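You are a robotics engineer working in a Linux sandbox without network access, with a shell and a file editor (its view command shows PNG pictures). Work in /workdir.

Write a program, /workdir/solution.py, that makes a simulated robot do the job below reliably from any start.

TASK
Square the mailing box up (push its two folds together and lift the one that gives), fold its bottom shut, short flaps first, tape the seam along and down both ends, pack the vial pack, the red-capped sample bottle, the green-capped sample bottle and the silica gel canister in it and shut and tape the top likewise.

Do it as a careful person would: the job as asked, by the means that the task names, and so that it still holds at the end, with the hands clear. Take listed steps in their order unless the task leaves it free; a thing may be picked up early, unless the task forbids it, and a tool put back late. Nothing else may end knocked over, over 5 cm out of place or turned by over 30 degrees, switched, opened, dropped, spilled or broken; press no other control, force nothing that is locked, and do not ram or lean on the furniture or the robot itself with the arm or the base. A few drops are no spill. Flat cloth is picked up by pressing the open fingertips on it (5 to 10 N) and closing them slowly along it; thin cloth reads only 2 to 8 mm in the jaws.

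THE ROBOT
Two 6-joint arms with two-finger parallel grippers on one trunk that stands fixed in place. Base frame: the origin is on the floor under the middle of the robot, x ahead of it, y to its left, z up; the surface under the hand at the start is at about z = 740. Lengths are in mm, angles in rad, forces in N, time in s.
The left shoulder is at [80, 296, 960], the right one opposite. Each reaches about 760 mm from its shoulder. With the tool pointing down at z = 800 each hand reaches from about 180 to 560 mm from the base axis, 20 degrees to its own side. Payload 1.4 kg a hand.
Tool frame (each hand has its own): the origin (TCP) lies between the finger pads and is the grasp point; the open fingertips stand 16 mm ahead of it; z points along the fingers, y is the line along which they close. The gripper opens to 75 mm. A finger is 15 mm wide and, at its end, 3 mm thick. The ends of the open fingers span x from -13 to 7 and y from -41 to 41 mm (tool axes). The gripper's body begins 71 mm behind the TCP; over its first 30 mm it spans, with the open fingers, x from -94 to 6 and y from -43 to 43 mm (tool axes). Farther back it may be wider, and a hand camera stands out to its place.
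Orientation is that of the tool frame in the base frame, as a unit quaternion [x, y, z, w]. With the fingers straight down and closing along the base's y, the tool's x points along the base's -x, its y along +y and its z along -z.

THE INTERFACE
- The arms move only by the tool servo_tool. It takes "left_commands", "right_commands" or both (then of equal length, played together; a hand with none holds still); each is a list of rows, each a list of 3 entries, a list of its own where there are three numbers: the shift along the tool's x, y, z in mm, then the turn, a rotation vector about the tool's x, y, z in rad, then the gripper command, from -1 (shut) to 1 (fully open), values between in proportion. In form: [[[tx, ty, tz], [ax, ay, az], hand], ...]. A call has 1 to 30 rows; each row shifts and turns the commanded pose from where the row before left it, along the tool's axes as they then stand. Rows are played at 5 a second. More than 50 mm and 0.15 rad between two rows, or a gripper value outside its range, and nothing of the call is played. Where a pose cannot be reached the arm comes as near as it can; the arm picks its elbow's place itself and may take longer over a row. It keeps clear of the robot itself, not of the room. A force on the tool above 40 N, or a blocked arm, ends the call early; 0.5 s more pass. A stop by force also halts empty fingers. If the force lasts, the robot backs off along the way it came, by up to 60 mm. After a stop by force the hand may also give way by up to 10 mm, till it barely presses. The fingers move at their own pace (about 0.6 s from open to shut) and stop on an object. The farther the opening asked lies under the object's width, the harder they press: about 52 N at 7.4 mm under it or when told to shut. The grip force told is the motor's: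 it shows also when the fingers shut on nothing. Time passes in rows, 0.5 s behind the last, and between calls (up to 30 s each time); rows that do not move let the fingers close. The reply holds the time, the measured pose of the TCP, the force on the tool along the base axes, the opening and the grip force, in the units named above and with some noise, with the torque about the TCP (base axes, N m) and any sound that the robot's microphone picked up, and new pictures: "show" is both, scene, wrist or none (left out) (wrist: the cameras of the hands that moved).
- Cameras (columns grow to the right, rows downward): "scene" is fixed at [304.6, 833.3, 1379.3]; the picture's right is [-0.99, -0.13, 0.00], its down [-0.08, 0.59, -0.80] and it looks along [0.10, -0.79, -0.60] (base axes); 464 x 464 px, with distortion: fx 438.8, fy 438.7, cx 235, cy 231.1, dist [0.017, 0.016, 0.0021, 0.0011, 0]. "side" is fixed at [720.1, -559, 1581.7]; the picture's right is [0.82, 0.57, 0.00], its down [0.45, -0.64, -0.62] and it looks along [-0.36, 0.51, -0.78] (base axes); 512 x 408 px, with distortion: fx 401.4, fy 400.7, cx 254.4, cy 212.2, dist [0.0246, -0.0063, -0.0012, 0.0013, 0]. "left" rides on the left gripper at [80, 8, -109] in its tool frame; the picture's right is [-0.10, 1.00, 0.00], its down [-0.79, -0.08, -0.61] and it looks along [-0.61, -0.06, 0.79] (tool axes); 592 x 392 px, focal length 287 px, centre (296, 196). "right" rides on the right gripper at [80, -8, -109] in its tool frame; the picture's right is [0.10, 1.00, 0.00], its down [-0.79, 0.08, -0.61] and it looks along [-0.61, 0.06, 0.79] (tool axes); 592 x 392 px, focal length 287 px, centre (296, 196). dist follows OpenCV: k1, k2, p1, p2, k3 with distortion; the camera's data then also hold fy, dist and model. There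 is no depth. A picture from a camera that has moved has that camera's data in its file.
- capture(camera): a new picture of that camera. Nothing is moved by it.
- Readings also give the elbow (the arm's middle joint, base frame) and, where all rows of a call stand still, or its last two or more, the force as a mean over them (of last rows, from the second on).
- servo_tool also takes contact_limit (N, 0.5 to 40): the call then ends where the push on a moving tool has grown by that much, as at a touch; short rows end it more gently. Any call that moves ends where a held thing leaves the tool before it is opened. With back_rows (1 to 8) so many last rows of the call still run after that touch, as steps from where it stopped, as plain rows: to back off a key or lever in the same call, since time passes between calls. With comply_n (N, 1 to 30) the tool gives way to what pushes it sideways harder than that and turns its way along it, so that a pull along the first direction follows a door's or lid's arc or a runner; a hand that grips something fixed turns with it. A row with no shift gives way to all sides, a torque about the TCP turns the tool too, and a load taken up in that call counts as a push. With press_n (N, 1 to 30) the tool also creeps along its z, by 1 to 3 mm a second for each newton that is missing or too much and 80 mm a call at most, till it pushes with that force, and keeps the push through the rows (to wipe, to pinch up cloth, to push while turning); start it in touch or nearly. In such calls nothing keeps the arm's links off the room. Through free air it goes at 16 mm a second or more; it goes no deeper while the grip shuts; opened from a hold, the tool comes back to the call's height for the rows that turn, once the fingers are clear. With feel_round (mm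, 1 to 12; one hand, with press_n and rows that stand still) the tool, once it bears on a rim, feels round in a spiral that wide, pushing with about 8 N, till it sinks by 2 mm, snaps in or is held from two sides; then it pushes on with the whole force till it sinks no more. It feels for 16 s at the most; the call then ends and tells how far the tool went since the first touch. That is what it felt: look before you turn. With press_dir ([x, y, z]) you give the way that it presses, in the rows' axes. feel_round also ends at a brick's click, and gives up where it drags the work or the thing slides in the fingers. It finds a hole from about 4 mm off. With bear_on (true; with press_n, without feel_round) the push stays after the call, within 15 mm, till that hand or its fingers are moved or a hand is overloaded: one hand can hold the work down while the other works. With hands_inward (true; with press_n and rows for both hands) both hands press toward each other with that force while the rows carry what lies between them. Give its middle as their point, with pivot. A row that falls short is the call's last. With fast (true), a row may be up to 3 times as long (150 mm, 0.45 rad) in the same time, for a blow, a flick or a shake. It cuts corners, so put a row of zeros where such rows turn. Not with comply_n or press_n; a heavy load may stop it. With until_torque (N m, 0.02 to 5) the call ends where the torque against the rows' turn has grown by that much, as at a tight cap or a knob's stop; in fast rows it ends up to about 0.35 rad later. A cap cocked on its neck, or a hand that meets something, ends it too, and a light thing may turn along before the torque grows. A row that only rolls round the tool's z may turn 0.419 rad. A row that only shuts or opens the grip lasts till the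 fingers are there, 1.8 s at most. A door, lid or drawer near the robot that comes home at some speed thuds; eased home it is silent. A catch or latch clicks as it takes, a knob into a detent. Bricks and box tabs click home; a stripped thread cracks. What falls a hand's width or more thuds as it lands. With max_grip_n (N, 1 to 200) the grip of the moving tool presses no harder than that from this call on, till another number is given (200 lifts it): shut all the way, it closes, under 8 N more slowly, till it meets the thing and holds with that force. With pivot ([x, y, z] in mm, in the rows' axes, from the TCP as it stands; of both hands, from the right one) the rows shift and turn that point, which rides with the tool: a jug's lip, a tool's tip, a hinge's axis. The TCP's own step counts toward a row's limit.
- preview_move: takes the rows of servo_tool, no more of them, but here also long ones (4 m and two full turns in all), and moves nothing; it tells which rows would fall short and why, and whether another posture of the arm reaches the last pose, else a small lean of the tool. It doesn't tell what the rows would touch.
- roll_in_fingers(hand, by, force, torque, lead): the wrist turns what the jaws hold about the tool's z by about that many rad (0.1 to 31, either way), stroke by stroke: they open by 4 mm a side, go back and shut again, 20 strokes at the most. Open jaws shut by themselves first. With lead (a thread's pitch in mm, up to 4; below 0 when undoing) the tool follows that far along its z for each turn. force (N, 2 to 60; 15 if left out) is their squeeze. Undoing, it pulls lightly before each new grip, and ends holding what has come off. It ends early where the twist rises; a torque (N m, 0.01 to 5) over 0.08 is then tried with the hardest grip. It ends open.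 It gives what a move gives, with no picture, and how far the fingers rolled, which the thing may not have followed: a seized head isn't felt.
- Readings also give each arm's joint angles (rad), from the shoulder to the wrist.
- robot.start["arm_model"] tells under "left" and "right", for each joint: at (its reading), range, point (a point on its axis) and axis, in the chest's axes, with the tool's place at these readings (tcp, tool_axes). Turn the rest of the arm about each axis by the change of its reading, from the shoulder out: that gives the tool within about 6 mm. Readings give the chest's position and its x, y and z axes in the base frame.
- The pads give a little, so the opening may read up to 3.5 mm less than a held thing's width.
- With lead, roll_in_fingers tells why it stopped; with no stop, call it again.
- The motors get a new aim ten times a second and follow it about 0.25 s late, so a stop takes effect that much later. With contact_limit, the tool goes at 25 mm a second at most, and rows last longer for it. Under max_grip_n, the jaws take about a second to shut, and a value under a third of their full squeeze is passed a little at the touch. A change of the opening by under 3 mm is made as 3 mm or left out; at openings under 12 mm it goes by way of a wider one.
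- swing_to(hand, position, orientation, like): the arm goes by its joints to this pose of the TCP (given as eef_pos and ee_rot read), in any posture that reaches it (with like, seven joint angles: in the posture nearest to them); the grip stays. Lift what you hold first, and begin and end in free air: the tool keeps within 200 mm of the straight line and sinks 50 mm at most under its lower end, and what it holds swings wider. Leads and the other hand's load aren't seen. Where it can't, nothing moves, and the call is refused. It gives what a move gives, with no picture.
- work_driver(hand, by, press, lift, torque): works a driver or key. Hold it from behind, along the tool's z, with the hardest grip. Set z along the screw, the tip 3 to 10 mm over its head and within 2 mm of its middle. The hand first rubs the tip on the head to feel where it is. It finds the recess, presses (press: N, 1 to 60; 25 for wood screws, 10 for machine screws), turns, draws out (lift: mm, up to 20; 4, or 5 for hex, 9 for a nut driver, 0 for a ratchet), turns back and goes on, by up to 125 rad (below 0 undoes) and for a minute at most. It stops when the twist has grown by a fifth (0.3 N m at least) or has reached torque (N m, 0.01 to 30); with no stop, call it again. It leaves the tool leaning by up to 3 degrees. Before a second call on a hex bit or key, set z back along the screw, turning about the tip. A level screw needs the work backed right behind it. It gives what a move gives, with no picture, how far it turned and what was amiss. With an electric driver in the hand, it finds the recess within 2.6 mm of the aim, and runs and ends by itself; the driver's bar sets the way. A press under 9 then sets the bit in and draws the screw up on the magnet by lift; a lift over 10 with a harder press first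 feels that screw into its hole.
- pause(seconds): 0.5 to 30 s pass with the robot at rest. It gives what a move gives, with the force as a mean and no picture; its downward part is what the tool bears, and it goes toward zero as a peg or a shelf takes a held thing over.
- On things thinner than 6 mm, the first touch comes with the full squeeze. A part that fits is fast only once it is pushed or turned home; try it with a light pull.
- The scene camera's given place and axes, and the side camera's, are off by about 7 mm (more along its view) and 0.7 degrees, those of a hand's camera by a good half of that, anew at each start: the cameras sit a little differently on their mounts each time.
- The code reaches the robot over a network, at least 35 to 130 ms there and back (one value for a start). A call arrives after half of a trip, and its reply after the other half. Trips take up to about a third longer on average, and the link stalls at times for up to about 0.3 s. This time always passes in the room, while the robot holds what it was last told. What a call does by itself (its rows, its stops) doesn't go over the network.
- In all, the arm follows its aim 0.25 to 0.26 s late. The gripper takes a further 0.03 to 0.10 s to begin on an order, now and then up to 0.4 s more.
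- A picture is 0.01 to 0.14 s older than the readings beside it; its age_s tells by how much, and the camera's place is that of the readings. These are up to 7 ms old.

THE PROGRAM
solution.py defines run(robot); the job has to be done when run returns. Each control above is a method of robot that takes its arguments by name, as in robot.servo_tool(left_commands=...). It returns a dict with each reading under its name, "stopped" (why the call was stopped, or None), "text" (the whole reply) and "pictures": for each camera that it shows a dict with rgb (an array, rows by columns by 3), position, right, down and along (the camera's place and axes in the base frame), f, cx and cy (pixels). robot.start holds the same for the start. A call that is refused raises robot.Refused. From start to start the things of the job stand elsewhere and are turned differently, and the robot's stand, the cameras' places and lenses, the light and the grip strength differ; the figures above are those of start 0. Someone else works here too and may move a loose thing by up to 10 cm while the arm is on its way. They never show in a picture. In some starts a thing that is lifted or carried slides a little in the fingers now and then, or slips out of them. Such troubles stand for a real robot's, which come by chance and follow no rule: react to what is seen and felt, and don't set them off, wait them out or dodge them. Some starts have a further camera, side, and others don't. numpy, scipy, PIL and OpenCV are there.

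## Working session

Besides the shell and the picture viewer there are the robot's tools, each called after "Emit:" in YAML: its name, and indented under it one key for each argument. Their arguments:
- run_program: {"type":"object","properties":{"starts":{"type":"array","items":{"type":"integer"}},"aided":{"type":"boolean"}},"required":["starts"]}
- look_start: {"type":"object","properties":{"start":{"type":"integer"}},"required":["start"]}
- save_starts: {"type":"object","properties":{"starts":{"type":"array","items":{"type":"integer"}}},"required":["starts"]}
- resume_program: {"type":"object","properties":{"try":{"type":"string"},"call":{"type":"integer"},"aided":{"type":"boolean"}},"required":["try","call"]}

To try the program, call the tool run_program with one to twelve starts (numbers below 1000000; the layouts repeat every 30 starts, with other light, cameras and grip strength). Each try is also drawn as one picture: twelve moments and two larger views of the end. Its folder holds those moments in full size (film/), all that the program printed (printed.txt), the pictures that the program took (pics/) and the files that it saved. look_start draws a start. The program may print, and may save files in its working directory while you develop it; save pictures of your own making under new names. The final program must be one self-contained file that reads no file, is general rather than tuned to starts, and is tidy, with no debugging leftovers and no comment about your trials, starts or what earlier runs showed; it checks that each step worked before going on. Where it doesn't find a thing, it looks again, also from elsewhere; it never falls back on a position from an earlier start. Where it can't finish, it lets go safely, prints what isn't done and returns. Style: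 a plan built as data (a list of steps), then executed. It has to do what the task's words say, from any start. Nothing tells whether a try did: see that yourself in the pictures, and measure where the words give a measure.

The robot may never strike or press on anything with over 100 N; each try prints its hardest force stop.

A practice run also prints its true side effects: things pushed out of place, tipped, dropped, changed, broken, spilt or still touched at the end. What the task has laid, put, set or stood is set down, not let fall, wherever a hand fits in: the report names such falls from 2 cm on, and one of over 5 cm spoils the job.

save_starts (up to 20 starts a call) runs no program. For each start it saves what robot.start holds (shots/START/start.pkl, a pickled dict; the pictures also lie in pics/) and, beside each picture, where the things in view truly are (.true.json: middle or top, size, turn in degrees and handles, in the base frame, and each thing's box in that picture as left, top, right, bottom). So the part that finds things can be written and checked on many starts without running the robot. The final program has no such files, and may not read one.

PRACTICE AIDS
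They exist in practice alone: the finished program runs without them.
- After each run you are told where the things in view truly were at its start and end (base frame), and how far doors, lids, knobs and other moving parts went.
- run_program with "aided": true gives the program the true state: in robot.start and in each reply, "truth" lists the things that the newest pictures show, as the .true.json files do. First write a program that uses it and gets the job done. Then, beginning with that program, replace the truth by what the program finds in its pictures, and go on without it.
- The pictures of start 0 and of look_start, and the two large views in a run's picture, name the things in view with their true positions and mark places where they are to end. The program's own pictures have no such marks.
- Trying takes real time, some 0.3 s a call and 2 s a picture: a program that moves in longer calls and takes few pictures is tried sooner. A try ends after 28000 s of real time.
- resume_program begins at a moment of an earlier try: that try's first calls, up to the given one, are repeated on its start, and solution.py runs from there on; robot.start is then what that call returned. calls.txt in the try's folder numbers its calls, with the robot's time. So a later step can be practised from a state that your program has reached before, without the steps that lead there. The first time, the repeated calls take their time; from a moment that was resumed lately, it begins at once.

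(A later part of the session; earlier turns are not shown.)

Emit:
run_program:
  starts: [0,3,9,14,17,25]
  aided: true

```text
start 0: the program ran to its end; ended at 1180 s after 588 calls; force stops 0; side effects: none; picture: runs/077_start0/film.png
truly, at the start (base frame, mm): mailing box middle [427.0, 32.0, 742.0], turned -87.0 degrees; vial pack middle [358.0, 258.0, 759.0], turned -87.0 degrees; mailing box inside top [383.0, 30.0, 828.0], turned -87.0 degrees; red-capped sample bottle middle [301.0, -331.0, 775.0], turned -74.0 degrees; green-capped sample bottle middle [554.0, 244.0, 775.0], turned 61.0 degrees; silica gel canister middle [598.0, 375.0, 761.0], turned -93.0 degrees; mailing box back bottom flap middle [341.0, -142.0, 752.0], turned to 0.0 degrees (shut 90.0, open 0.0); mailing box right bottom flap middle [347.0, -177.0, 745.0], turned to -0.0 degrees (shut 90.0, open 0.0); mailing box back wall middle [435.0, -138.0, 752.0], turned to 178.0 degrees (shut 90.0, open 0.0); mailing box right wall middle [437.0, -173.0, 745.0], turned to 2.0 degrees (shut 90.0, open 0.0); mailing box front bottom flap middle [333.0, 28.0, 742.0], turned to 0.0 degrees (shut 90.0, open 0.0); mailing box left bottom flap middle [336.0, 63.0, 749.0], turned to 0.0 degrees (shut 90.0, open 0.0); mailing box left wall middle [426.0, 67.0, 749.0], turned to 2.0 degrees (shut 90.0, open 0.0); mailing box back top flap middle [529.0, -133.0, 752.0], turned to 0.0 degrees (shut 90.0, open 0.0); mailing box right top flap middle [527.0, -169.0, 745.0], turned to -0.0 degrees (shut 90.0, open 0.0); mailing box front top flap middle [521.0, 36.0, 742.0], turned to 0.0 degrees (shut 90.0, open 0.0)
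truly, at the end (base frame, mm): mailing box middle [488.0, -94.0, 792.0], turned -65.0 degrees; vial pack middle [464.0, -105.0, 766.0], turned -69.0 degrees; red-capped sample bottle middle [419.0, -103.0, 781.0], turned 30.0 degrees; green-capped sample bottle middle [373.0, -133.0, 779.0], turned 105.0 degrees; mailing box back top flap middle [353.0, -163.0, 882.0], turned to 29.4 degrees (shut 90.0, open 0.0); mailing box right top flap middle [443.0, -205.0, 841.0], turned to 88.5 degrees (shut 90.0, open 0.0); mailing box front top flap middle [459.0, -107.0, 872.0], turned to 48.2 degrees (shut 90.0, open 0.0); mailing box back wall middle [333.0, -173.0, 794.0], turned to 92.1 degrees (shut 90.0, open 0.0); mailing box left top flap middle [379.0, -61.0, 836.0], turned to 94.8 degrees (shut 90.0, open 0.0); mailing box right wall middle [462.0, -244.0, 793.0], turned to 87.9 degrees (shut 90.0, open 0.0); mailing box back bottom flap middle [372.0, -155.0, 742.0], turned to 89.6 degrees (shut 90.0, open 0.0); mailing box right bottom flap middle [442.0, -206.0, 746.0], turned to 89.7 degrees (shut 90.0, open 0.0); mailing box left wall middle [359.0, -23.0, 793.0], turned to 87.9 degrees (shut 90.0, open 0.0); mailing box left bottom flap middle [379.0, -61.0, 746.0], turned to 89.7 degrees (shut 90.0, open 0.0); blue tape gun middle [475.0, -458.0, 769.0], turned 70.0 degrees
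truly, parts that move: mailing box back bottom flap turns from 90 (shut) to 0 (open) degrees: 0 at the start, -14.6 to 90.3 on the way, 89.6 at the end; mailing box right bottom flap turns from 90 (shut) to 0 (open) degrees: -0 at the start, -0 to 150.3 on the way, 89.7 at the end; mailing box back wall turns from 90 (shut) to 0 (open) degrees: 178 at the start, 45 to 178 on the way, 92.1 at the end; mailing box right wall turns from 90 (shut) to 0 (open) degrees: 2 at the start, 2 to 135 on the way, 87.9 at the end; mailing box front bottom flap turns from 90 (shut) to 0 (open) degrees: 0 at the start, -0.7 to 90.4 on the way, 90 at the end; mailing box left bottom flap turns from 90 (shut) to 0 (open) degrees: 0 at the start, 0 to 153.2 on the way, 89.7 at the end; mailing box left wall turns from 90 (shut) to 0 (open) degrees: 2 at the start, 2 to 135 on the way, 87.9 at the end; mailing box back top flap turns from 90 (shut) to 0 (open) degrees: 0 at the start, 0 to 52.2 on the way, 29.4 at the end
make room: red-capped sample bottle: the fingers do not hold the red-capped sample bottle
top: fold the near long flap: a long flap has not folded
top: fold the near long flap: a long flap has not folded
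top: fold the near long flap: a long flap has not folded
top: fold the near long flap: a long flap has not folded
Not done: top: fold the near long flap; top: tape the seam; put the tape gun back
real 3004 s 121 pics

start 3: the program ran to its end; ended at 1834 s after 894 calls; force stops 0; side effects: none; picture: runs/077_start3/film.png
truly, at the start (base frame, mm): mailing box middle [347.0, 38.0, 742.0], turned -87.0 degrees; vial pack middle [280.0, 279.0, 759.0], turned 114.0 degrees; mailing box inside top [302.0, 35.0, 828.0], turned -87.0 degrees; red-capped sample bottle middle [366.0, -313.0, 775.0], turned -150.0 degrees; green-capped sample bottle middle [546.0, -62.0, 775.0], turned -119.0 degrees; silica gel canister middle [607.0, 71.0, 761.0], turned 92.0 degrees; mailing box back bottom flap middle [261.0, -137.0, 752.0], turned to 0.0 degrees (shut 90.0, open 0.0); mailing box back wall middle [355.0, -132.0, 752.0], turned to 178.0 degrees (shut 90.0, open 0.0); mailing box front bottom flap middle [253.0, 33.0, 742.0], turned to 0.0 degrees (shut 90.0, open 0.0); mailing box left bottom flap middle [255.0, 68.0, 749.0], turned to 0.0 degrees (shut 90.0, open 0.0); mailing box left wall middle [345.0, 73.0, 749.0], turned to 2.0 degrees (shut 90.0, open 0.0); mailing box back top flap middle [449.0, -128.0, 752.0], turned to 0.0 degrees (shut 90.0, open 0.0); mailing box right top flap middle [447.0, -163.0, 745.0], turned to -0.0 degrees (shut 90.0, open 0.0); mailing box left top flap middle [435.0, 77.0, 749.0], turned to 0.0 degrees (shut 90.0, open 0.0); mailing box front top flap middle [441.0, 42.0, 742.0], turned to 0.0 degrees (shut 90.0, open 0.0)
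truly, at the end (base frame, mm): mailing box middle [499.0, -88.0, 792.0], turned -58.0 degrees; mailing box back top flap middle [392.0, -163.0, 843.0], turned to 89.9 degrees (shut 90.0, open 0.0); mailing box right top flap middle [468.0, -204.0, 838.0], turned to 91.9 degrees (shut 90.0, open 0.0); mailing box back wall middle [356.0, -186.0, 792.0], turned to 92.2 degrees (shut 90.0, open 0.0); mailing box left top flap middle [387.0, -69.0, 835.0], turned to 96.1 degrees (shut 90.0, open 0.0); mailing box front top flap middle [463.0, -111.0, 843.0], turned to 90.4 degrees (shut 90.0, open 0.0); mailing box right wall middle [492.0, -240.0, 792.0], turned to 87.8 degrees (shut 90.0, open 0.0); mailing box left wall middle [362.0, -34.0, 792.0], turned to 87.8 degrees (shut 90.0, open 0.0); blue tape gun middle [476.0, -458.0, 769.0], turned 70.0 degrees
truly, parts that move: mailing box back bottom flap turns from 90 (shut) to 0 (open) degrees: 0 at the start, -15.5 to 90.3 on the way, 89.9 at the end; mailing box back wall turns from 90 (shut) to 0 (open) degrees: 178 at the start, 45 to 178 on the way, 92.2 at the end; mailing box front bottom flap turns from 90 (shut) to 0 (open) degrees: 0 at the start, -2.1 to 90.3 on the way, 90 at the end; mailing box left bottom flap turns from 90 (shut) to 0 (open) degrees: 0 at the start, 0 to 159.2 on the way, 89.7 at the end; mailing box left wall turns from 90 (shut) to 0 (open) degrees: 2 at the start, 2 to 135 on the way, 87.8 at the end; mailing box back top flap turns from 90 (shut) to 0 (open) degrees: 0 at the start, 0 to 90.3 on the way, 89.9 at the end; mailing box right top flap turns from 90 (shut) to 0 (open) degrees: -0 at the start, -0 to 152.3 on the way, 91.9 at the end; mailing box left top flap turns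 from 90 (shut) to 0 (open) degrees: 0 at the start, 0 to 158.4 on the way, 96.1 at the end
top: tape the seam: there is no tape on the far end
top: tape the seam: there is no tape on the far end
top: tape the seam: there is no tape on the far end
top: tape the seam: there is no tape on the far end
Not done: top: tape the seam; put the tape gun back
real 4967 s 155 pics

start 9: the program ran to its end; ended at 1471 s after 717 calls; force stops 0; side effects: none; picture: runs/077_start9/film.png
truly, at the start (base frame, mm): mailing box middle [361.0, 100.0, 742.0], turned -74.0 degrees; vial pack middle [440.0, 321.0, 759.0], turned 20.0 degrees; mailing box inside top [318.0, 87.0, 828.0], turned -74.0 degrees; red-capped sample bottle middle [315.0, -251.0, 775.0], turned 160.0 degrees; green-capped sample bottle middle [551.0, 281.0, 775.0], turned 3.0 degrees; silica gel canister middle [327.0, 369.0, 761.0], turned -86.0 degrees; mailing box back bottom flap middle [317.0, -89.0, 752.0], turned to 0.0 degrees (shut 90.0, open 0.0); mailing box front bottom flap middle [271.0, 74.0, 742.0], turned to 0.0 degrees (shut 90.0, open 0.0); mailing box left bottom flap middle [265.0, 109.0, 749.0], turned to 0.0 degrees (shut 90.0, open 0.0); mailing box back wall middle [407.0, -64.0, 752.0], turned to 178.0 degrees (shut 90.0, open 0.0); mailing box left wall middle [351.0, 133.0, 749.0], turned to 2.0 degrees (shut 90.0, open 0.0); mailing box left top flap middle [438.0, 158.0, 749.0], turned to 0.0 degrees (shut 90.0, open 0.0); mailing box front top flap middle [451.0, 125.0, 742.0], turned to 0.0 degrees (shut 90.0, open 0.0); mailing box back top flap middle [498.0, -38.0, 752.0], turned to 0.0 degrees (shut 90.0, open 0.0)
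truly, at the end (base frame, mm): mailing box middle [502.0, -78.0, 792.0], turned -57.0 degrees; mailing box back top flap middle [396.0, -154.0, 843.0], turned to 90.0 degrees (shut 90.0, open 0.0); mailing box right top flap middle [472.0, -195.0, 838.0], turned to 91.2 degrees (shut 90.0, open 0.0); mailing box back wall middle [360.0, -177.0, 792.0], turned to 92.2 degrees (shut 90.0, open 0.0); mailing box left top flap middle [390.0, -61.0, 836.0], turned to 94.4 degrees (shut 90.0, open 0.0); mailing box front top flap middle [466.0, -102.0, 843.0], turned to 90.4 degrees (shut 90.0, open 0.0); mailing box right wall middle [497.0, -231.0, 792.0], turned to 87.8 degrees (shut 90.0, open 0.0); mailing box left wall middle [365.0, -25.0, 792.0], turned to 87.8 degrees (shut 90.0, open 0.0); mailing box right bottom flap middle [472.0, -195.0, 745.0], turned to 89.7 degrees (shut 90.0, open 0.0); blue tape gun middle [474.0, -468.0, 769.0], turned 74.0 degrees; mailing box front bottom flap middle [466.0, -102.0, 742.0], turned to 90.0 degrees (shut 90.0, open 0.0)
truly, parts that move: mailing box back bottom flap turns from 90 (shut) to 0 (open) degrees: 0 at the start, -16.2 to 90.3 on the way, 90 at the end; mailing box front bottom flap turns from 90 (shut) to 0 (open) degrees: 0 at the start, -1.5 to 90 on the way, 90 at the end; mailing box left bottom flap turns from 90 (shut) to 0 (open) degrees: 0 at the start, 0 to 155.1 on the way, 89.7 at the end; mailing box back wall turns from 90 (shut) to 0 (open) degrees: 178 at the start, 45 to 178 on the way, 92.2 at the end; mailing box left wall turns from 90 (shut) to 0 (open) degrees: 2 at the start, 2 to 135 on the way, 87.8 at the end; mailing box left top flap turns from 90 (shut) to 0 (open) degrees: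 0 at the start, 0 to 155.6 on the way, 94.4 at the end; mailing box front top flap turns from 90 (shut) to 0 (open) degrees: 0 at the start, -16.6 to 90.4 on the way, 90.4 at the end; mailing box back top flap turns from 90 (shut) to 0 (open) degrees: 0 at the start, 0 to 90.3 on the way, 90 at the end
top: tape the seam: the flaps have sprung open
top: tape the seam: the roller is not in sight
top: tape the seam: the tape does not take on the far end
top: tape the seam: the roller is not in sight
Not done: top: tape the seam; put the tape gun back
real 3543 s 123 pics

start 14: the program ran to its end; ended at 1195 s after 591 calls; force stops 0; side effects: none; picture: runs/077_start14/film.png
truly, at the start (base frame, mm): mailing box middle [524.0, -156.0, 742.0], turned -93.0 degrees; vial pack middle [403.0, 125.0, 759.0], turned 103.0 degrees; mailing box inside top [480.0, -154.0, 828.0], turned -93.0 degrees; red-capped sample bottle middle [309.0, -212.0, 775.0], turned -100.0 degrees; green-capped sample bottle middle [490.0, 183.0, 775.0], turned 18.0 degrees; silica gel canister middle [326.0, -107.0, 761.0], turned 34.0 degrees; mailing box front bottom flap middle [430.0, -151.0, 742.0], turned to 0.0 degrees (shut 90.0, open 0.0); mailing box left bottom flap middle [436.0, -116.0, 749.0], turned to 0.0 degrees (shut 90.0, open 0.0); mailing box back bottom flap middle [422.0, -321.0, 752.0], turned to 0.0 degrees (shut 90.0, open 0.0); mailing box right bottom flap middle [424.0, -356.0, 745.0], turned to -0.0 degrees (shut 90.0, open 0.0); mailing box left wall middle [526.0, -121.0, 749.0], turned to 2.0 degrees (shut 90.0, open 0.0); mailing box back wall middle [515.0, -326.0, 752.0], turned to 178.0 degrees (shut 90.0, open 0.0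); mailing box right wall middle [514.0, -361.0, 745.0], turned to 2.0 degrees (shut 90.0, open 0.0); mailing box left top flap middle [616.0, -125.0, 749.0], turned to 0.0 degrees (shut 90.0, open 0.0); mailing box front top flap middle [618.0, -161.0, 742.0], turned to 0.0 degrees (shut 90.0, open 0.0); mailing box back top flap middle [609.0, -330.0, 752.0], turned to 0.0 degrees (shut 90.0, open 0.0)
truly, at the end (base frame, mm): mailing box middle [477.0, -88.0, 792.0], turned -67.0 degrees; vial pack middle [456.0, -103.0, 765.0], turned 113.0 degrees; red-capped sample bottle middle [422.0, -129.0, 779.0], turned 13.0 degrees; green-capped sample bottle middle [386.0, -139.0, 779.0], turned 37.0 degrees; silica gel canister middle [402.0, -90.0, 768.0], turned 103.0 degrees; mailing box back top flap middle [340.0, -154.0, 882.0], turned to 29.2 degrees (shut 90.0, open 0.0); mailing box right top flap middle [428.0, -198.0, 836.0], turned to 94.9 degrees (shut 90.0, open 0.0); mailing box front top flap middle [448.0, -101.0, 872.0], turned to 47.9 degrees (shut 90.0, open 0.0); mailing box back wall middle [320.0, -162.0, 794.0], turned to 92.3 degrees (shut 90.0, open 0.0); mailing box left top flap middle [370.0, -52.0, 838.0], turned to 93.2 degrees (shut 90.0, open 0.0); mailing box right wall middle [446.0, -238.0, 793.0], turned to 87.7 degrees (shut 90.0, open 0.0); mailing box right bottom flap middle [428.0, -199.0, 746.0], turned to 89.7 degrees (shut 90.0, open 0.0); mailing box left wall middle [351.0, -13.0, 793.0], turned to 87.7 degrees (shut 90.0, open 0.0); mailing box left bottom flap middle [369.0, -53.0, 746.0], turned to 89.7 degrees (shut 90.0, open 0.0); blue tape gun middle [481.0, -459.0, 769.0], turned 70.0 degrees
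truly, parts that move: mailing box front bottom flap turns from 90 (shut) to 0 (open) degrees: 0 at the start, 0 to 90.3 on the way, 89.7 at the end; mailing box left bottom flap turns from 90 (shut) to 0 (open) degrees: 0 at the start, 0 to 150.6 on the way, 89.7 at the end; mailing box back bottom flap turns from 90 (shut) to 0 (open) degrees: 0 at the start, -15.4 to 90.4 on the way, 89.5 at the end; mailing box right bottom flap turns from 90 (shut) to 0 (open) degrees: -0 at the start, -0 to 154.8 on the way, 89.7 at the end; mailing box left wall turns from 90 (shut) to 0 (open) degrees: 2 at the start, 2 to 135 on the way, 87.7 at the end; mailing box back wall turns from 90 (shut) to 0 (open) degrees: 178 at the start, 45 to 178 on the way, 92.3 at the end; mailing box right wall turns from 90 (shut) to 0 (open) degrees: 2 at the start, 2 to 135 on the way, 87.7 at the end; mailing box left top flap turns from 90 (shut) to 0 (open) degrees: 0 at the start, 0 to 153.7 on the way, 93.2 at the end
top: fold the near long flap: a long flap has not folded
top: fold the near long flap: a long flap has not folded
top: fold the near long flap: a long flap has not folded
top: fold the near long flap: a long flap has not folded
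Not done: top: fold the near long flap; top: tape the seam; put the tape gun back
real 3007 s 109 pics

start 17: the program ran to its end; ended at 1347 s after 698 calls; force stops 0; side effects: none; picture: runs/077_start17/film.png
truly, at the start (base frame, mm): mailing box middle [364.0, -23.0, 742.0], turned -94.0 degrees; vial pack middle [351.0, 168.0, 759.0], turned 63.0 degrees; mailing box inside top [320.0, -20.0, 828.0], turned -94.0 degrees; red-capped sample bottle middle [293.0, -354.0, 775.0], turned -71.0 degrees; green-capped sample bottle middle [342.0, 255.0, 775.0], turned 164.0 degrees; silica gel canister middle [578.0, 84.0, 761.0], turned -38.0 degrees; mailing box back bottom flap middle [259.0, -186.0, 752.0], turned to 0.0 degrees (shut 90.0, open 0.0); mailing box back wall middle [353.0, -192.0, 752.0], turned to 178.0 degrees (shut 90.0, open 0.0); mailing box left bottom flap middle [277.0, 18.0, 749.0], turned to 0.0 degrees (shut 90.0, open 0.0); mailing box left wall middle [366.0, 12.0, 749.0], turned to 2.0 degrees (shut 90.0, open 0.0); mailing box right bottom flap middle [261.0, -221.0, 745.0], turned to -0.0 degrees (shut 90.0, open 0.0); mailing box right wall middle [350.0, -228.0, 745.0], turned to 2.0 degrees (shut 90.0, open 0.0); mailing box front bottom flap middle [270.0, -17.0, 742.0], turned to 0.0 degrees (shut 90.0, open 0.0); mailing box back top flap middle [446.0, -199.0, 752.0], turned to 0.0 degrees (shut 90.0, open 0.0); mailing box right top flap middle [440.0, -233.0, 745.0], turned to -0.0 degrees (shut 90.0, open 0.0); mailing box left top flap middle [456.0, 6.0, 749.0], turned to 0.0 degrees (shut 90.0, open 0.0)
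truly, at the end (base frame, mm): mailing box middle [501.0, -94.0, 792.0], turned -60.0 degrees; vial pack middle [469.0, -113.0, 766.0], turned 119.0 degrees; mailing box back top flap middle [383.0, -171.0, 870.0], turned to 51.5 degrees (shut 90.0, open 0.0); mailing box right top flap middle [466.0, -210.0, 839.0], turned to 90.7 degrees (shut 90.0, open 0.0); mailing box back wall middle [354.0, -188.0, 792.0], turned to 92.2 degrees (shut 90.0, open 0.0); mailing box front top flap middle [471.0, -112.0, 870.0], turned to 51.6 degrees (shut 90.0, open 0.0); mailing box left top flap middle [389.0, -72.0, 836.0], turned to 94.0 degrees (shut 90.0, open 0.0); mailing box right wall middle [489.0, -246.0, 792.0], turned to 87.8 degrees (shut 90.0, open 0.0); mailing box left wall middle [366.0, -36.0, 792.0], turned to 87.8 degrees (shut 90.0, open 0.0)
truly, parts that move: mailing box back bottom flap turns from 90 (shut) to 0 (open) degrees: 0 at the start, -15.6 to 90.3 on the way, 90 at the end; mailing box back wall turns from 90 (shut) to 0 (open) degrees: 178 at the start, 45 to 178 on the way, 92.2 at the end; mailing box left bottom flap turns from 90 (shut) to 0 (open) degrees: 0 at the start, 0 to 158.3 on the way, 89.7 at the end; mailing box left wall turns from 90 (shut) to 0 (open) degrees: 2 at the start, 2 to 135 on the way, 87.8 at the end; mailing box right bottom flap turns from 90 (shut) to 0 (open) degrees: -0 at the start, -0 to 148.2 on the way, 89.7 at the end; mailing box right wall turns from 90 (shut) to 0 (open) degrees: 2 at the start, 2 to 135 on the way, 87.8 at the end; mailing box front bottom flap turns from 90 (shut) to 0 (open) degrees: 0 at the start, -2.2 to 90.3 on the way, 90 at the end; mailing box back top flap turns from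 90 (shut) to 0 (open) degrees: 0 at the start, 0 to 90 on the way, 51.5 at the end
make room: green-capped sample bottle: the fingers do not hold the green-capped sample bottle
  !stop 403 stopped in row 5 (left hand): the held thing left the tool; the commanded pose is now the measured one
pack the green-capped sample bottle: a move was cut short (stopped in row 5 (left hand): the held thing left the tool; the commanded pose is now the measured one)
  !stop 428 stopped in row 6 (left hand): the held thing left the tool; the commanded pose is now the measured one
pack the green-capped sample bottle: a move was cut short (stopped in row 6 (left hand): the held thing left the tool; the commanded pose is now the measured one)
  !stop 453 stopped in row 9 (left hand): the held thing left the tool; the commanded pose is now the measured one
pack the green-capped sample bottle: a move was cut short (stopped in row 9 (left hand): the held thing left the tool; the commanded pose is now the measured one)
  !stop 609 stopped in row 6 (right hand): the held thing left the tool; the commanded pose is now the measured one
top: tape the seam: a move was cut short (stopped in row 6 (right hand): the held thing left the tool; the commanded pose is now the measured one)
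top: tape the seam: the tape gun is not in sight
top: tape the seam: the tape gun is not in sight
top: tape the seam: the tape gun is not in sight
Not done: top: tape the seam; put the tape gun back
real 2970 s 147 pics

start 25: the program ran to its end; ended at 1142 s after 555 calls; force stops 0; side effects: none; picture: runs/077_start25/film.png
truly, at the start (base frame, mm): mailing box middle [463.0, 33.0, 742.0], turned -117.0 degrees; vial pack middle [426.0, 357.0, 759.0], turned -124.0 degrees; mailing box inside top [423.0, 53.0, 828.0], turned -117.0 degrees; red-capped sample bottle middle [262.0, -266.0, 775.0], turned 100.0 degrees; green-capped sample bottle middle [409.0, 222.0, 775.0], turned 156.0 degrees; silica gel canister middle [514.0, 224.0, 761.0], turned 33.0 degrees; mailing box back bottom flap middle [303.0, -77.0, 752.0], turned to 0.0 degrees (shut 90.0, open 0.0); mailing box back wall middle [387.0, -119.0, 752.0], turned to 178.0 degrees (shut 90.0, open 0.0); mailing box front bottom flap middle [379.0, 75.0, 742.0], turned to 0.0 degrees (shut 90.0, open 0.0); mailing box left bottom flap middle [398.0, 105.0, 749.0], turned to 0.0 degrees (shut 90.0, open 0.0); mailing box left wall middle [478.0, 65.0, 749.0], turned to 2.0 degrees (shut 90.0, open 0.0); mailing box back top flap middle [471.0, -161.0, 752.0], turned to 0.0 degrees (shut 90.0, open 0.0); mailing box front top flap middle [547.0, -9.0, 742.0], turned to 0.0 degrees (shut 90.0, open 0.0); mailing box left top flap middle [559.0, 24.0, 749.0], turned to 0.0 degrees (shut 90.0, open 0.0)
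truly, at the end (base frame, mm): mailing box middle [484.0, -97.0, 792.0], turned -66.0 degrees; vial pack middle [460.0, -104.0, 765.0], turned 114.0 degrees; green-capped sample bottle middle [368.0, -135.0, 779.0], turned 105.0 degrees; silica gel canister middle [410.0, -151.0, 767.0], turned 12.0 degrees; mailing box back top flap middle [348.0, -164.0, 882.0], turned to 29.5 degrees (shut 90.0, open 0.0); mailing box right top flap middle [437.0, -208.0, 837.0], turned to 93.2 degrees (shut 90.0, open 0.0); mailing box front top flap middle [456.0, -110.0, 872.0], turned to 47.5 degrees (shut 90.0, open 0.0); mailing box back wall middle [328.0, -173.0, 794.0], turned to 92.3 degrees (shut 90.0, open 0.0); mailing box left top flap middle [376.0, -62.0, 836.0], turned to 94.9 degrees (shut 90.0, open 0.0); mailing box right wall middle [455.0, -247.0, 793.0], turned to 87.7 degrees (shut 90.0, open 0.0); mailing box right bottom flap middle [436.0, -208.0, 746.0], turned to 89.7 degrees (shut 90.0, open 0.0); mailing box left wall middle [357.0, -24.0, 793.0], turned to 87.7 degrees (shut 90.0, open 0.0); blue tape gun middle [474.0, -461.0, 769.0], turned 70.0 degrees
truly, parts that move: mailing box back bottom flap turns from 90 (shut) to 0 (open) degrees: 0 at the start, -15.7 to 90.3 on the way, 90 at the end; mailing box back wall turns from 90 (shut) to 0 (open) degrees: 178 at the start, 45 to 178 on the way, 92.3 at the end; mailing box front bottom flap turns from 90 (shut) to 0 (open) degrees: 0 at the start, -1.5 to 90.4 on the way, 90 at the end; mailing box left bottom flap turns from 90 (shut) to 0 (open) degrees: 0 at the start, 0 to 157.4 on the way, 89.8 at the end; mailing box left wall turns from 90 (shut) to 0 (open) degrees: 2 at the start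, 2 to 135 on the way, 87.7 at the end; mailing box back top flap turns from 90 (shut) to 0 (open) degrees: 0 at the start, 0 to 52.4 on the way, 29.5 at the end; mailing box front top flap turns from 90 (shut) to 0 (open) degrees: 0 at the start, -16.5 to 81.6 on the way, 47.5 at the end; mailing box left top flap turns from 90 (shut) to 0 (open) degrees: 0 at the start, 0 to 156.4 on the way, 94.9 at the end
top: fold the near long flap: a long flap has not folded
top: fold the near long flap: a long flap has not folded
top: fold the near long flap: a long flap has not folded
top: fold the near long flap: a long flap has not folded
Not done: top: fold the near long flap; top: tape the seam; put the tape gun back
real 2910 s 108 pics
```

```bash
cd /workdir && grep -v "^  [-0-9]" runs/077_start0/dev.txt | cut -c1-220
```

```text
[29 t36] find the box and the t box [430.  31. 828.] az-87 sh2 fl[0. 0. 0. 0.] err[-3.  1.  0.] 0.5 
[45 t82] make room: vial pack box [430.  31. 828.] az-87 sh2 fl[0. 0. 0. 0.] err[-3.  1.  0.] 0.5 
make room: red-capped sample bottle: the fingers do not hold the red-capped sample bottle
[81 t142] make room: red-capped  box [430.  32. 828.] az-87 sh2 fl[3. 0. 0. 0.] err[-3. -0.  0.] 0.4 
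[95 t172] make room: green-cappe box [430.  32. 828.] az-87 sh2 fl[3. 0. 0. 0.] err[-3. -0.  0.] 0.4 
[110 t198] make room: silica gel  box [430.  32. 828.] az-87 sh2 fl[3. 0. 0. 0.] err[-3. -0.  0.] 0.4 
[113 t201] slide the flat box int box [429.  32. 828.] az-87 sh2 fl[3. 0. 0. 0.] err[-2. -0.  0.] 0.5 
[135 t237] gun miss [ 1.8 -2.1  0.   0.   0.   0.3] box [429.  32. 828.] az-87 sh2 fl[3. 0. 0. 0.] err[-2. -0.  0.] 0.5 
[135 t237] lay the tape gun ready box [429.  32. 828.] az-87 sh2 fl[3. 0. 0. 0.] err[-2. -0.  0.] 0.5 
[143 t255] span -27 box [429.  32. 828.] az-87 sh2 fl[3. 0. 0. 0.] err[-1. -3.  0.] 0.5 lw=42
[149 t275] over box [429.  32. 828.] az-87 sh2 fl[3. 0. 0. 0.] err[-2. -8.  0.] -0.5 lw=135
[153 t283] square the box up box [429.  25. 828.] az-88 sh92 fl[3. 0. 0. 0.] err[-2. -1.  0.] -0.2 lw=92
[164 t306] stand it bottom up box [423. -17. 876.] az109 sh89 fl[ 0.  1. -1.  3.] err[-4.  3. -0.] -0.2 lw=88
[175 t327] n8 {'left': 88, 'right': 86} box [423. -17. 876.] az109 sh89 fl[ 0.  1. -1.  3.] err[-3.  0. -0.] 0.8 rbf=85 lbf=88 lw=89
[177 t341] reached {'left': 158, 'right': 154} box [423. -17. 876.] az109 sh89 fl[ 0.  1. -1.  3.] err[-3. -1. -0.] 0.8 rbf=150 lbf=153 lw=89
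[182 t350] bottom: fold the short box [425. -20. 876.] az110 sh89 fl[-0. 92. -1. 92.] err[-5.  3. -0.] 0.2 rbf=91 lbf=93 lw=89
[193 t386] rolled box [ 432. -132.  876.] az114 sh88 fl[ 1. 92. -1. 92.] err[-2.  0. -0.] -0.2 bbf=81 rbf=91 lbf=93 lw=89
[199 t398] bottom: fold the far l box [ 430. -131.  876.] az114 sh89 fl[46. 92. -0. 92.] err[-2.  2. -0.] 0.1 bbf=47 rbf=91 lbf=93 lw=89
[210 t429] rolled box [ 432. -110.  876.] az129 sh88 fl[47. 92. -1. 92.] err[ 1.  0. -0.] 1.3 bbf=47 rbf=91 fbf=81 lbf=93 lw=88
[216 t438] bottom: fold the near  box [ 435. -110.  876.] az130 sh87 fl[46. 92. 46. 92.] err[-2.  2. -0.] 0.5 bbf=47 rbf=91 fbf=47 lbf=93 lw=88
[251 t514] held box [ 435. -110.  876.] az130 sh87 fl[90. 92. 90. 92.] err[-2.  2. -0.] 0.5 bbf=89 rbf=91 fbf=90 lbf=93 lw=88
[255 t519] lane -8.5 seam -0.5 -0.000 roller 8.5 50 box [ 435. -110.  876.] az130 sh87 fl[90. 92. 90. 92.] err[-2.  2. -0.] 0.5 bbf=90 rbf=91 fbf=90 lbf=93 lw=88
[308 t630] seam [0.9, 0.86, 0.86, 0.86, 0.86, 0.87, 0.88, 0.89, 0.89, 0.89, 0.89, 0.88, 0.89, 0.88, 0.89] box [ 436. -110.  876.] az130 sh88 fl[89. 92. 90. 92.] err[-1.  3. -0.] -0.2 bbf=90 rbf=91 fbf=90 lbf=93 lw=88
[308 t630] near end [None, None, None] box [ 436. -110.  876.] az130 sh88 fl[89. 92. 90. 92.] err[-1.  3. -0.] -0.2 bbf=90 rbf=91 fbf=90 lbf=93 lw=88
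[308 t630] far end [0.14, 0.13, 0.11] box [ 436. -110.  876.] az130 sh88 fl[89. 92. 90. 92.] err[-1.  3. -0.] -0.2 bbf=90 rbf=91 fbf=90 lbf=93 lw=88
[308 t630] bottom: tape the seam box [ 436. -110.  876.] az130 sh88 fl[89. 92. 90. 92.] err[-1.  3. -0.] -0.2 bbf=90 rbf=91 fbf=90 lbf=93 lw=88
[325 t672] top box [474.  -8. 876.] az95 sh90 fl[89. 92. 90. 92.] err[ 41.   2. 128.] -1.0 bbf=90 rbf=90 fbf=90 lbf=91 lw=88
[329 t682] tip it onto its side box [436. -20. 828.] az-85 sh92 fl[0. 0. 0. 0.] err[-2.  1. -0.] -0.2 bbf=90 rbf=90 fbf=90 lbf=91 lw=88
[341 t705] stand it on its bottom box [407.  -7. 792.] az108 sh91 fl[-2. -1.  1.  0.] err[-2.  1. -0.] -0.1 bbf=90 rbf=90 fbf=90 lbf=90 lw=88
[367 t747] inside 0 [ -8.1 -49.8] box [407.  -7. 792.] az108 sh91 fl[-2. -1.  1.  0.] err[-1.  2. -0.] -0.1 bbf=90 rbf=90 fbf=90 lbf=90 lw=88
    [('v', array([  0., -53., -76.]), 0)]
[371 t751] pack the vial pack box [408.  -7. 792.] az108 sh91 fl[-2. -1.  1.  0.] err[-3.  2. -0.] -0.1 bbf=90 rbf=90 fbf=90 lbf=90 lw=88
[395 t794] inside 0 [ 15.8 -10.3] box [408.  -7. 792.] az108 sh91 fl[-2. -1.  1.  0.] err[-3.  2. -0.] -0.1 bbf=90 rbf=90 fbf=90 lbf=90 lw=88
    [('v', array([  0., -53., -76.]), 0), ('r', array([ 20., -10., -62.]), 7)]
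[399 t799] pack the red-capped sa box [408.  -7. 792.] az108 sh91 fl[-2. -1.  1.  0.] err[-3.  2. -0.] -0.2 bbf=90 rbf=90 fbf=90 lbf=90 lw=88
[424 t844] inside 0 [15.1 34.6] box [408.  -7. 792.] az108 sh91 fl[-2. -1.  1.  0.] err[-3.  2. -0.] -0.2 bbf=90 rbf=90 fbf=90 lbf=90 lw=88
    [('v', array([  0., -53., -76.]), 0), ('r', array([ 20., -10., -62.]), 7), ('g', array([ 16.,  34., -64.]), 0)]
[428 t847] pack the green-capped  box [408.  -7. 792.] az108 sh91 fl[-2. -1.  1.  0.] err[-3.  2. -0.] -0.1 bbf=90 rbf=90 fbf=90 lbf=90 lw=88
[451 t888] inside 0 [-24.1  14.1] box [408.  -7. 792.] az108 sh91 fl[-2. -1.  1.  0.] err[-3.  2. -0.] -0.1 bbf=90 rbf=90 fbf=90 lbf=90 lw=88
    [('v', array([  0., -53., -76.]), 0), ('r', array([ 20., -10., -62.]), 7), ('g', array([ 16.,  34., -64.]), 0), ('s', array([-21.,  13., -76.]), 6)]
[455 t892] pack the silica gel ca box [408.  -7. 792.] az108 sh91 fl[-2. -1.  1.  0.] err[-3.  2. -0.] -0.1 bbf=90 rbf=90 fbf=90 lbf=90 lw=88
[467 t914] n9 {'left': 104, 'right': 102} box [408.  -7. 792.] az108 sh91 fl[-2. -1.  1.  0.] err[-3. -1. -0.] -1.1 bbf=90 rbf=90 fbf=90 lbf=90 lw=88 rtf=102 ltf=102
[469 t928] reached {'left': 162, 'right': 150} box [408.  -7. 792.] az108 sh91 fl[-2. -1.  1.  0.] err[-3. -1. -0.] -1.1 bbf=90 rbf=90 fbf=90 lbf=90 lw=88 rtf=146 ltf=156
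[474 t937] top: fold the short fl box [407.  -8. 792.] az108 sh92 fl[-2. 92.  1. 92.] err[-2.  1. -0.] -0.5 bbf=90 rbf=90 fbf=90 lbf=90 lw=88 rtf=89 ltf=95
[483 t967] rolled box [ 430. -129.  792.] az114 sh92 fl[-1. 92.  0. 92.] err[ 3. -7. -0.] -0.5 bbf=90 rbf=90 fbf=90 lbf=90 lw=88 rtf=89 ftf=83 ltf=95
[489 t978] top: fold the far long box [ 430. -131.  792.] az113 sh92 fl[47. 92.  1. 92.] err[-1.  0.  0.] -0.4 bbf=90 rbf=90 fbf=90 lbf=90 lw=88 rtf=89 ftf=48 ltf=95
[500 t1009] rolled box [ 418. -137.  792.] az121 sh92 fl[48. 92.  1. 92.] err[ 33. -17.  16.] 3.3 bbf=90 rbf=90 fbf=90 lbf=90 lw=88 btf=52 rtf=89 ftf=49 ltf=95
top: fold the near long flap: a long flap has not folded
[526 t1060] rolled box [ 414. -136.  792.] az120 sh92 fl[48. 92. 28. 92.] err[ 32. -18.  16.] 2.5 bbf=90 rbf=90 fbf=90 lbf=90 lw=88 btf=52 rtf=89 ftf=49 ltf=95
top: fold the near long flap: a long flap has not folded
[551 t1109] rolled box [ 411. -138.  792.] az120 sh92 fl[48. 92. 29. 92.] err[ 34. -12.  14.] 3.5 bbf=90 rbf=90 fbf=90 lbf=90 lw=88 btf=52 rtf=89 ftf=49 ltf=95
top: fold the near long flap: a long flap has not folded
[576 t1159] rolled box [ 411. -138.  792.] az120 sh92 fl[48. 92. 29. 92.] err[ 33. -18.  18.] 2.9 bbf=90 rbf=90 fbf=90 lbf=90 lw=88 btf=52 rtf=89 ftf=49 ltf=95
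top: fold the near long flap: a long flap has not folded
Not done: top: fold the near long flap; top: tape the seam; put the tape gun back
real 3004 s 121 pics
```

View /workdir/runs/077_start0/film.png

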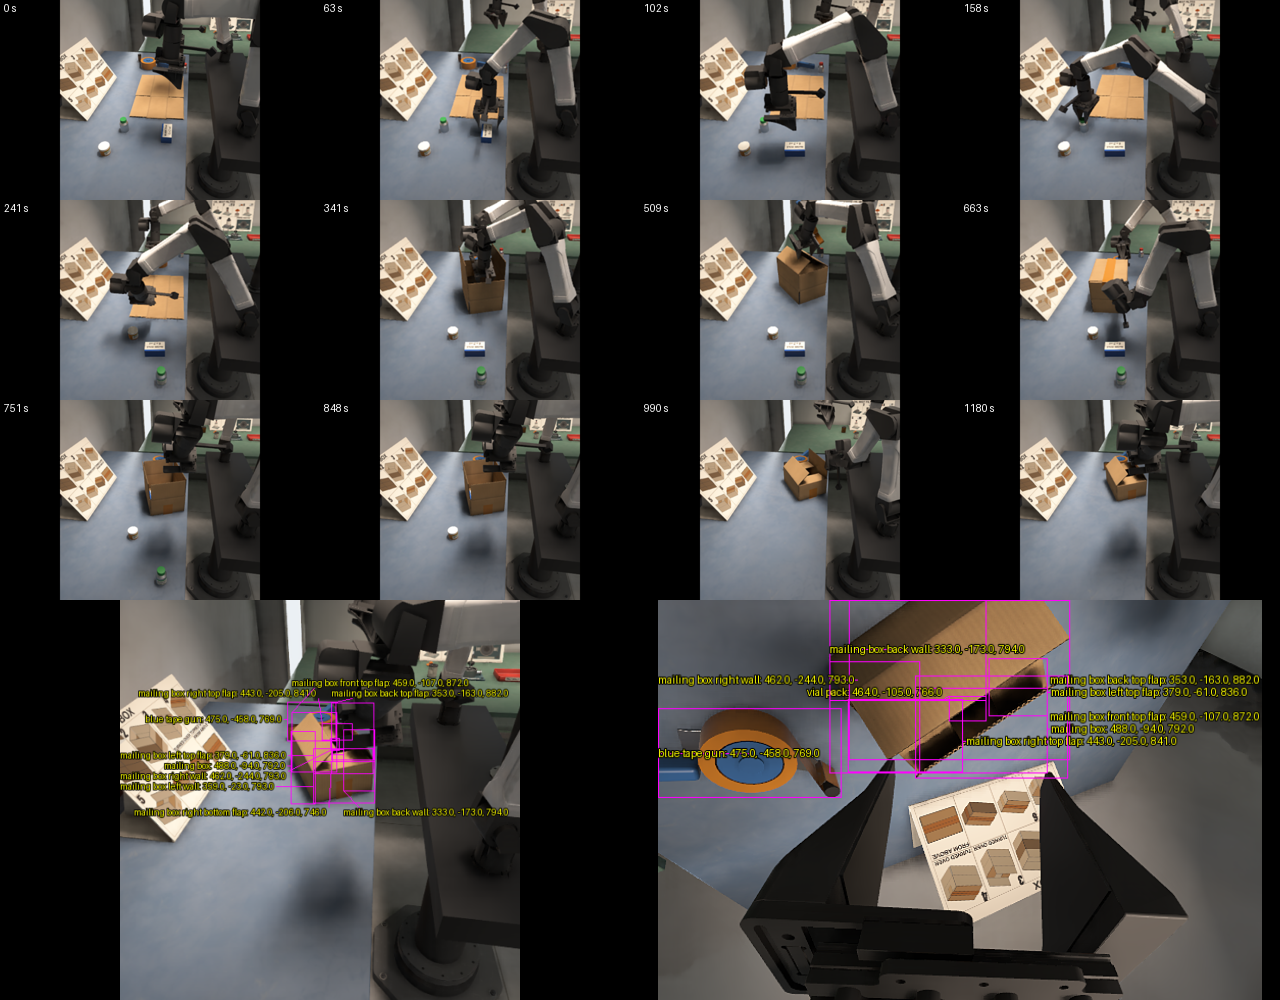

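```bash
cd /workdir && for s in 3 9 14 17 25; do echo == $s; grep -v "^  [-0-9]" runs/077_start$s/dev.txt | grep -i "rolled\|seam\|end \|('s'\|reached\|lane\|NOT SEEN" | sed 's/bbf=.*lw=8[0-9]//; s/array//g' | cut -c1-200 | tail -n +9; done
```

```text
== 3
    [('v', ([  1., -51., -76.]), 0), ('r', ([ 16.,  -9., -62.]), 6), ('g', ([ 19.,  35., -62.]), 7), ('s', ([-21.,  16., -76.]), 7)]
[456 t918] reached {'left': 164, 'right': 156} box [407. -12. 792.] az109 sh93 fl[-2.  1.  1.  1.] err[-2. -1. -0.] -0.9  rtf=152 ltf=158 rbf=90
[471 t958] rolled box [ 428. -129.  792.] az115 sh92 fl[-1. 92.  0. 92.] err[ 2. -6. -0.] 0.3  rtf=93 ltf=97 ftf=81 rbf=90
[487 t1000] rolled box [ 415. -137.  792.] az121 sh92 fl[46. 92.  1. 92.] err[11.  4.  0.] 0.9  btf=82 rtf=92 ltf=96 ftf=47 rbf=90
[532 t1092] lane -4.9 seam 2.5 -0.005 roller 7.0 51 box [ 426. -133.  792.] az122 sh92 fl[90. 92. 90. 92.] err[-0.  0. -0.] -0.0  btf=90 rtf=92 ltf=96 ftf=90 rbf=90
[586 t1204] seam [0.92, 0.88, 0.87, 0.88, 0.88, 0.88, 0.88, 0.87, 0.87, 0.86, 0.88, 0.87, 0.88, 0.87, 0.88] box [ 424. -134.  792.] az122 sh93 fl[89. 92. 81. 92.] err[ 1.  1. -0.] 0.1  btf=90 rtf=92 l
[586 t1204] near end [None, None, None] box [ 424. -134.  792.] az122 sh93 fl[89. 92. 81. 92.] err[ 1.  1. -0.] 0.1  btf=90 rtf=92 ltf=96 ftf=90 rbf=90
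[586 t1204] far end [0.02, 0.07, 0.07] box [ 424. -134.  792.] az122 sh93 fl[89. 92. 81. 92.] err[ 1.  1. -0.] 0.1  btf=90 rtf=92 ltf=96 ftf=90 rbf=90
top: tape the seam: there is no tape on the far end
[633 t1297] lane 0.0 seam 8.0 0.025 roller 2.0 48 box [ 427. -131.  792.] az122 sh92 fl[90. 92. 90. 92.] err[-1. -2. -0.] -0.2  btf=90 rtf=92 ltf=96 ftf=90 rbf=90
[687 t1410] seam [0.9, 0.87, 0.87, 0.87, 0.87, 0.88, 0.86, 0.87, 0.87, 0.87, 0.87, 0.87, 0.86, 0.86, 0.87] box [ 424. -134.  792.] az122 sh93 fl[89. 92. 82. 92.] err[ 1.  0. -0.] 0.1  btf=90 rtf=92 lt
[687 t1410] near end [0.56, None, None] box [ 424. -134.  792.] az122 sh93 fl[89. 92. 82. 92.] err[ 1.  0. -0.] 0.1  btf=90 rtf=92 ltf=96 ftf=90 rbf=90
[687 t1410] far end [0.01, 0.05, 0.05] box [ 424. -134.  792.] az122 sh93 fl[89. 92. 82. 92.] err[ 1.  0. -0.] 0.1  btf=90 rtf=92 ltf=96 ftf=90 rbf=90
top: tape the seam: there is no tape on the far end
[733 t1502] lane 4.9 seam 4.5 -0.050 roller 4.0 48 box [ 426. -131.  792.] az122 sh92 fl[90. 92. 90. 92.] err[-1. -3. -0.] -0.2  btf=90 rtf=92 ltf=96 ftf=90 rbf=90
[787 t1614] seam [0.9, 0.87, 0.87, 0.87, 0.87, 0.87, 0.88, 0.87, 0.88, 0.87, 0.88, 0.87, 0.89, 0.87, 0.86] box [ 424. -134.  792.] az122 sh93 fl[89. 92. 82. 92.] err[ 1.  0. -0.] 0.1  btf=90 rtf=92 lt
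[787 t1614] near end [0.57, 0.55, None] box [ 424. -134.  792.] az122 sh93 fl[89. 92. 82. 92.] err[ 1.  0. -0.] 0.1  btf=90 rtf=92 ltf=96 ftf=90 rbf=90
[787 t1614] far end [0.02, 0.06, 0.07] box [ 424. -134.  792.] az122 sh93 fl[89. 92. 82. 92.] err[ 1.  0. -0.] 0.1  btf=90 rtf=92 ltf=96 ftf=90 rbf=90
top: tape the seam: there is no tape on the far end
[834 t1708] lane -4.5 seam 10.0 0.060 roller 4.5 51 box [ 427. -131.  792.] az122 sh92 fl[90. 92. 90. 92.] err[-1. -4. -0.] -0.2  btf=90 rtf=92 ltf=96 ftf=90 rbf=90
[888 t1822] seam [0.91, 0.87, 0.89, 0.88, 0.88, 0.87, 0.87, 0.88, 0.88, 0.88, 0.88, 0.88, 0.87, 0.88, 0.86] box [ 425. -135.  792.] az122 sh92 fl[89. 92. 83. 92.] err[ 1.  1. -0.] 0.1  btf=90 rtf=92 l
[888 t1822] near end [0.59, None, None] box [ 425. -135.  792.] az122 sh92 fl[89. 92. 83. 92.] err[ 1.  1. -0.] 0.1  btf=90 rtf=92 ltf=96 ftf=90 rbf=90
[888 t1822] far end [0.02, 0.07, 0.07] box [ 425. -135.  792.] az122 sh92 fl[89. 92. 83. 92.] err[ 1.  1. -0.] 0.1  btf=90 rtf=92 ltf=96 ftf=90 rbf=90
top: tape the seam: there is no tape on the far end
Not done: top: tape the seam; put the tape gun back
== 9
    [('v', ([  1., -53., -76.]), 0), ('r', ([ 17., -10., -64.]), 7), ('g', ([ 16.,  34., -64.]), 0), ('s', ([-21.,  13., -76.]), 6)]
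[406 t817] reached {'left': 160, 'right': 156} box [405.  -7. 792.] az110 sh92 fl[-1. -3. -1.  1.] err[-0.  2. -0.] -1.3  ltf=156 rbf=90 rtf=151
[419 t855] rolled box [ 431. -127.  792.] az115 sh92 fl[-2. 92. -1. 92.] err[ 5.  2. -0.] 0.3  ltf=95 ftf=80 rbf=90 rtf=92
[435 t899] rolled box [ 421. -132.  792.] az122 sh92 fl[46. 92.  1. 92.] err[8. 8. 0.] 1.1  ltf=95 ftf=46 btf=82 rbf=90 rtf=91
[479 t986] lane -4.2 seam 4.5 -0.010 roller 9.8 34 box [ 430. -130.  792.] az123 sh92 fl[90. 92. 90. 92.] err[-1.  5. -0.] 0.3  ltf=94 ftf=90 btf=90 rbf=90 rtf=91
top: tape the seam: the flaps have sprung open
top: tape the seam: the roller is not in sight
[627 t1289] lane -24.6 seam -7.0 0.060 roller 11.2 20 box [ 430. -128.  792.] az123 sh92 fl[90. 92. 90. 92.] err[-1.  3. -0.] 0.2  ltf=94 ftf=90 btf=90 rbf=90 rtf=91
top: tape the seam: the tape does not take on the far end
top: tape the seam: the roller is not in sight
Not done: top: tape the seam; put the tape gun back
== 14
    [('v', ([ -5., -54., -78.]), 3), ('r', ([-16., -13., -64.]), 0), ('g', ([-21.,  37., -62.]), 7), ('s', ([ 20.,  10., -76.]), 6)]
[474 t936] reached {'left': 164, 'right': 162} box [401.  -7. 792.] az108 sh93 fl[-2.  2.  0.  1.] err[ 1. -0. -0.] -0.3 fbf=90 lbf=90  ltf=154 ftf=-3 rtf=157
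[488 t975] rolled box [ 424. -130.  792.] az114 sh92 fl[-1. 92. -0. 92.] err[ 6. -3. -0.] 1.0 fbf=90 lbf=90  ltf=94 ftf=82 rtf=95
[505 t1017] rolled box [ 410. -136.  792.] az121 sh92 fl[48. 92.  1. 92.] err[ 31. -15.  16.] 4.5 fbf=90 lbf=90  ltf=93 ftf=49 btf=52 rtf=95
[529 t1066] rolled box [ 407. -136.  792.] az121 sh92 fl[48. 92. 29. 92.] err[ 34. -14.  14.] 4.9 fbf=90 lbf=90  ltf=93 ftf=48 btf=52 rtf=95
[554 t1120] rolled box [ 406. -136.  792.] az120 sh92 fl[48. 92. 29. 92.] err[ 34. -14.  16.] 4.4 fbf=90 lbf=90  ltf=93 ftf=48 btf=51 rtf=95
[579 t1170] rolled box [ 405. -135.  792.] az120 sh92 fl[47. 92. 29. 92.] err[ 32. -13.  14.] 4.4 fbf=90 lbf=90  ltf=93 ftf=49 btf=52 rtf=95
Not done: top: fold the near long flap; top: tape the seam; put the tape gun back
== 17
    [('v', ([  0., -49., -76.]), 0), ('r', ([ 19.,  -7., -62.]), 6), ('g', ([ 13.,  38., -64.]), 0), ('s', ([-24.,  15., -76.]), 7)]
[538 t1039] reached {'left': 160, 'right': 154} box [403.  -9. 792.] az109 sh92 fl[-2.  0.  1.  0.] err[ 5. -4. -0.] -0.9  rbf=90 fbf=90 rtf=150 ltf=155 ftf=-3
[551 t1078] rolled box [ 427. -131.  792.] az114 sh92 fl[-2. 92. -0. 92.] err[ 7. -5. -0.] -1.0  rbf=90 fbf=90 rtf=91 ltf=94 ftf=81
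[567 t1123] rolled box [ 414. -140.  792.] az120 sh92 fl[45. 92.  1. 92.] err[12.  1. -0.] -0.3  rbf=90 fbf=90 btf=82 rtf=91 ltf=94 ftf=47
top: tape the seam: a move was cut short (stopped in row 6 (right hand): the held thing left the tool; the commanded pose is now the measured one)
top: tape the seam: the tape gun is not in sight
top: tape the seam: the tape gun is not in sight
top: tape the seam: the tape gun is not in sight
Not done: top: tape the seam; put the tape gun back
== 25
    [('v', ([  3., -51., -76.]), 0), ('r', ([ 16., -10., -64.]), 0), ('g', ([ 15.,  36., -64.]), 0), ('s', ([-22.,  16., -76.]), 7)]
[437 t859] reached {'left': 162, 'right': 158} box [409.  -9. 792.] az109 sh92 fl[-2.  1.  1.  0.] err[-1.  1. -0.] -1.2  ltf=156 rtf=154 rbf=90
[451 t901] rolled box [ 429. -129.  792.] az114 sh92 fl[-2. 92.  0. 92.] err[ 4. -3. -0.] -0.0  ftf=82 ltf=95 rtf=94 rbf=90
[468 t946] rolled box [ 415. -133.  792.] az121 sh92 fl[47. 92.  1. 92.] err[ 33. -15.  14.] 3.5  btf=52 ftf=48 ltf=95 rtf=94 rbf=90
[493 t1001] rolled box [ 409. -137.  792.] az120 sh92 fl[47. 92. 30. 92.] err[ 33. -12.  14.] 3.8  btf=52 ftf=48 ltf=95 rtf=93 rbf=90
[518 t1058] rolled box [ 408. -140.  792.] az120 sh92 fl[47. 92. 31. 92.] err[ 32. -11.  14.] 4.2  btf=52 ftf=48 ltf=95 rtf=93 rbf=90
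[543 t1114] rolled box [ 408. -140.  792.] az119 sh92 fl[47. 92. 30. 92.] err[ 33. -16.  16.] 3.6  btf=52 ftf=48 ltf=95 rtf=93 rbf=90
Not done: top: fold the near long flap; top: tape the seam; put the tape gun back
```

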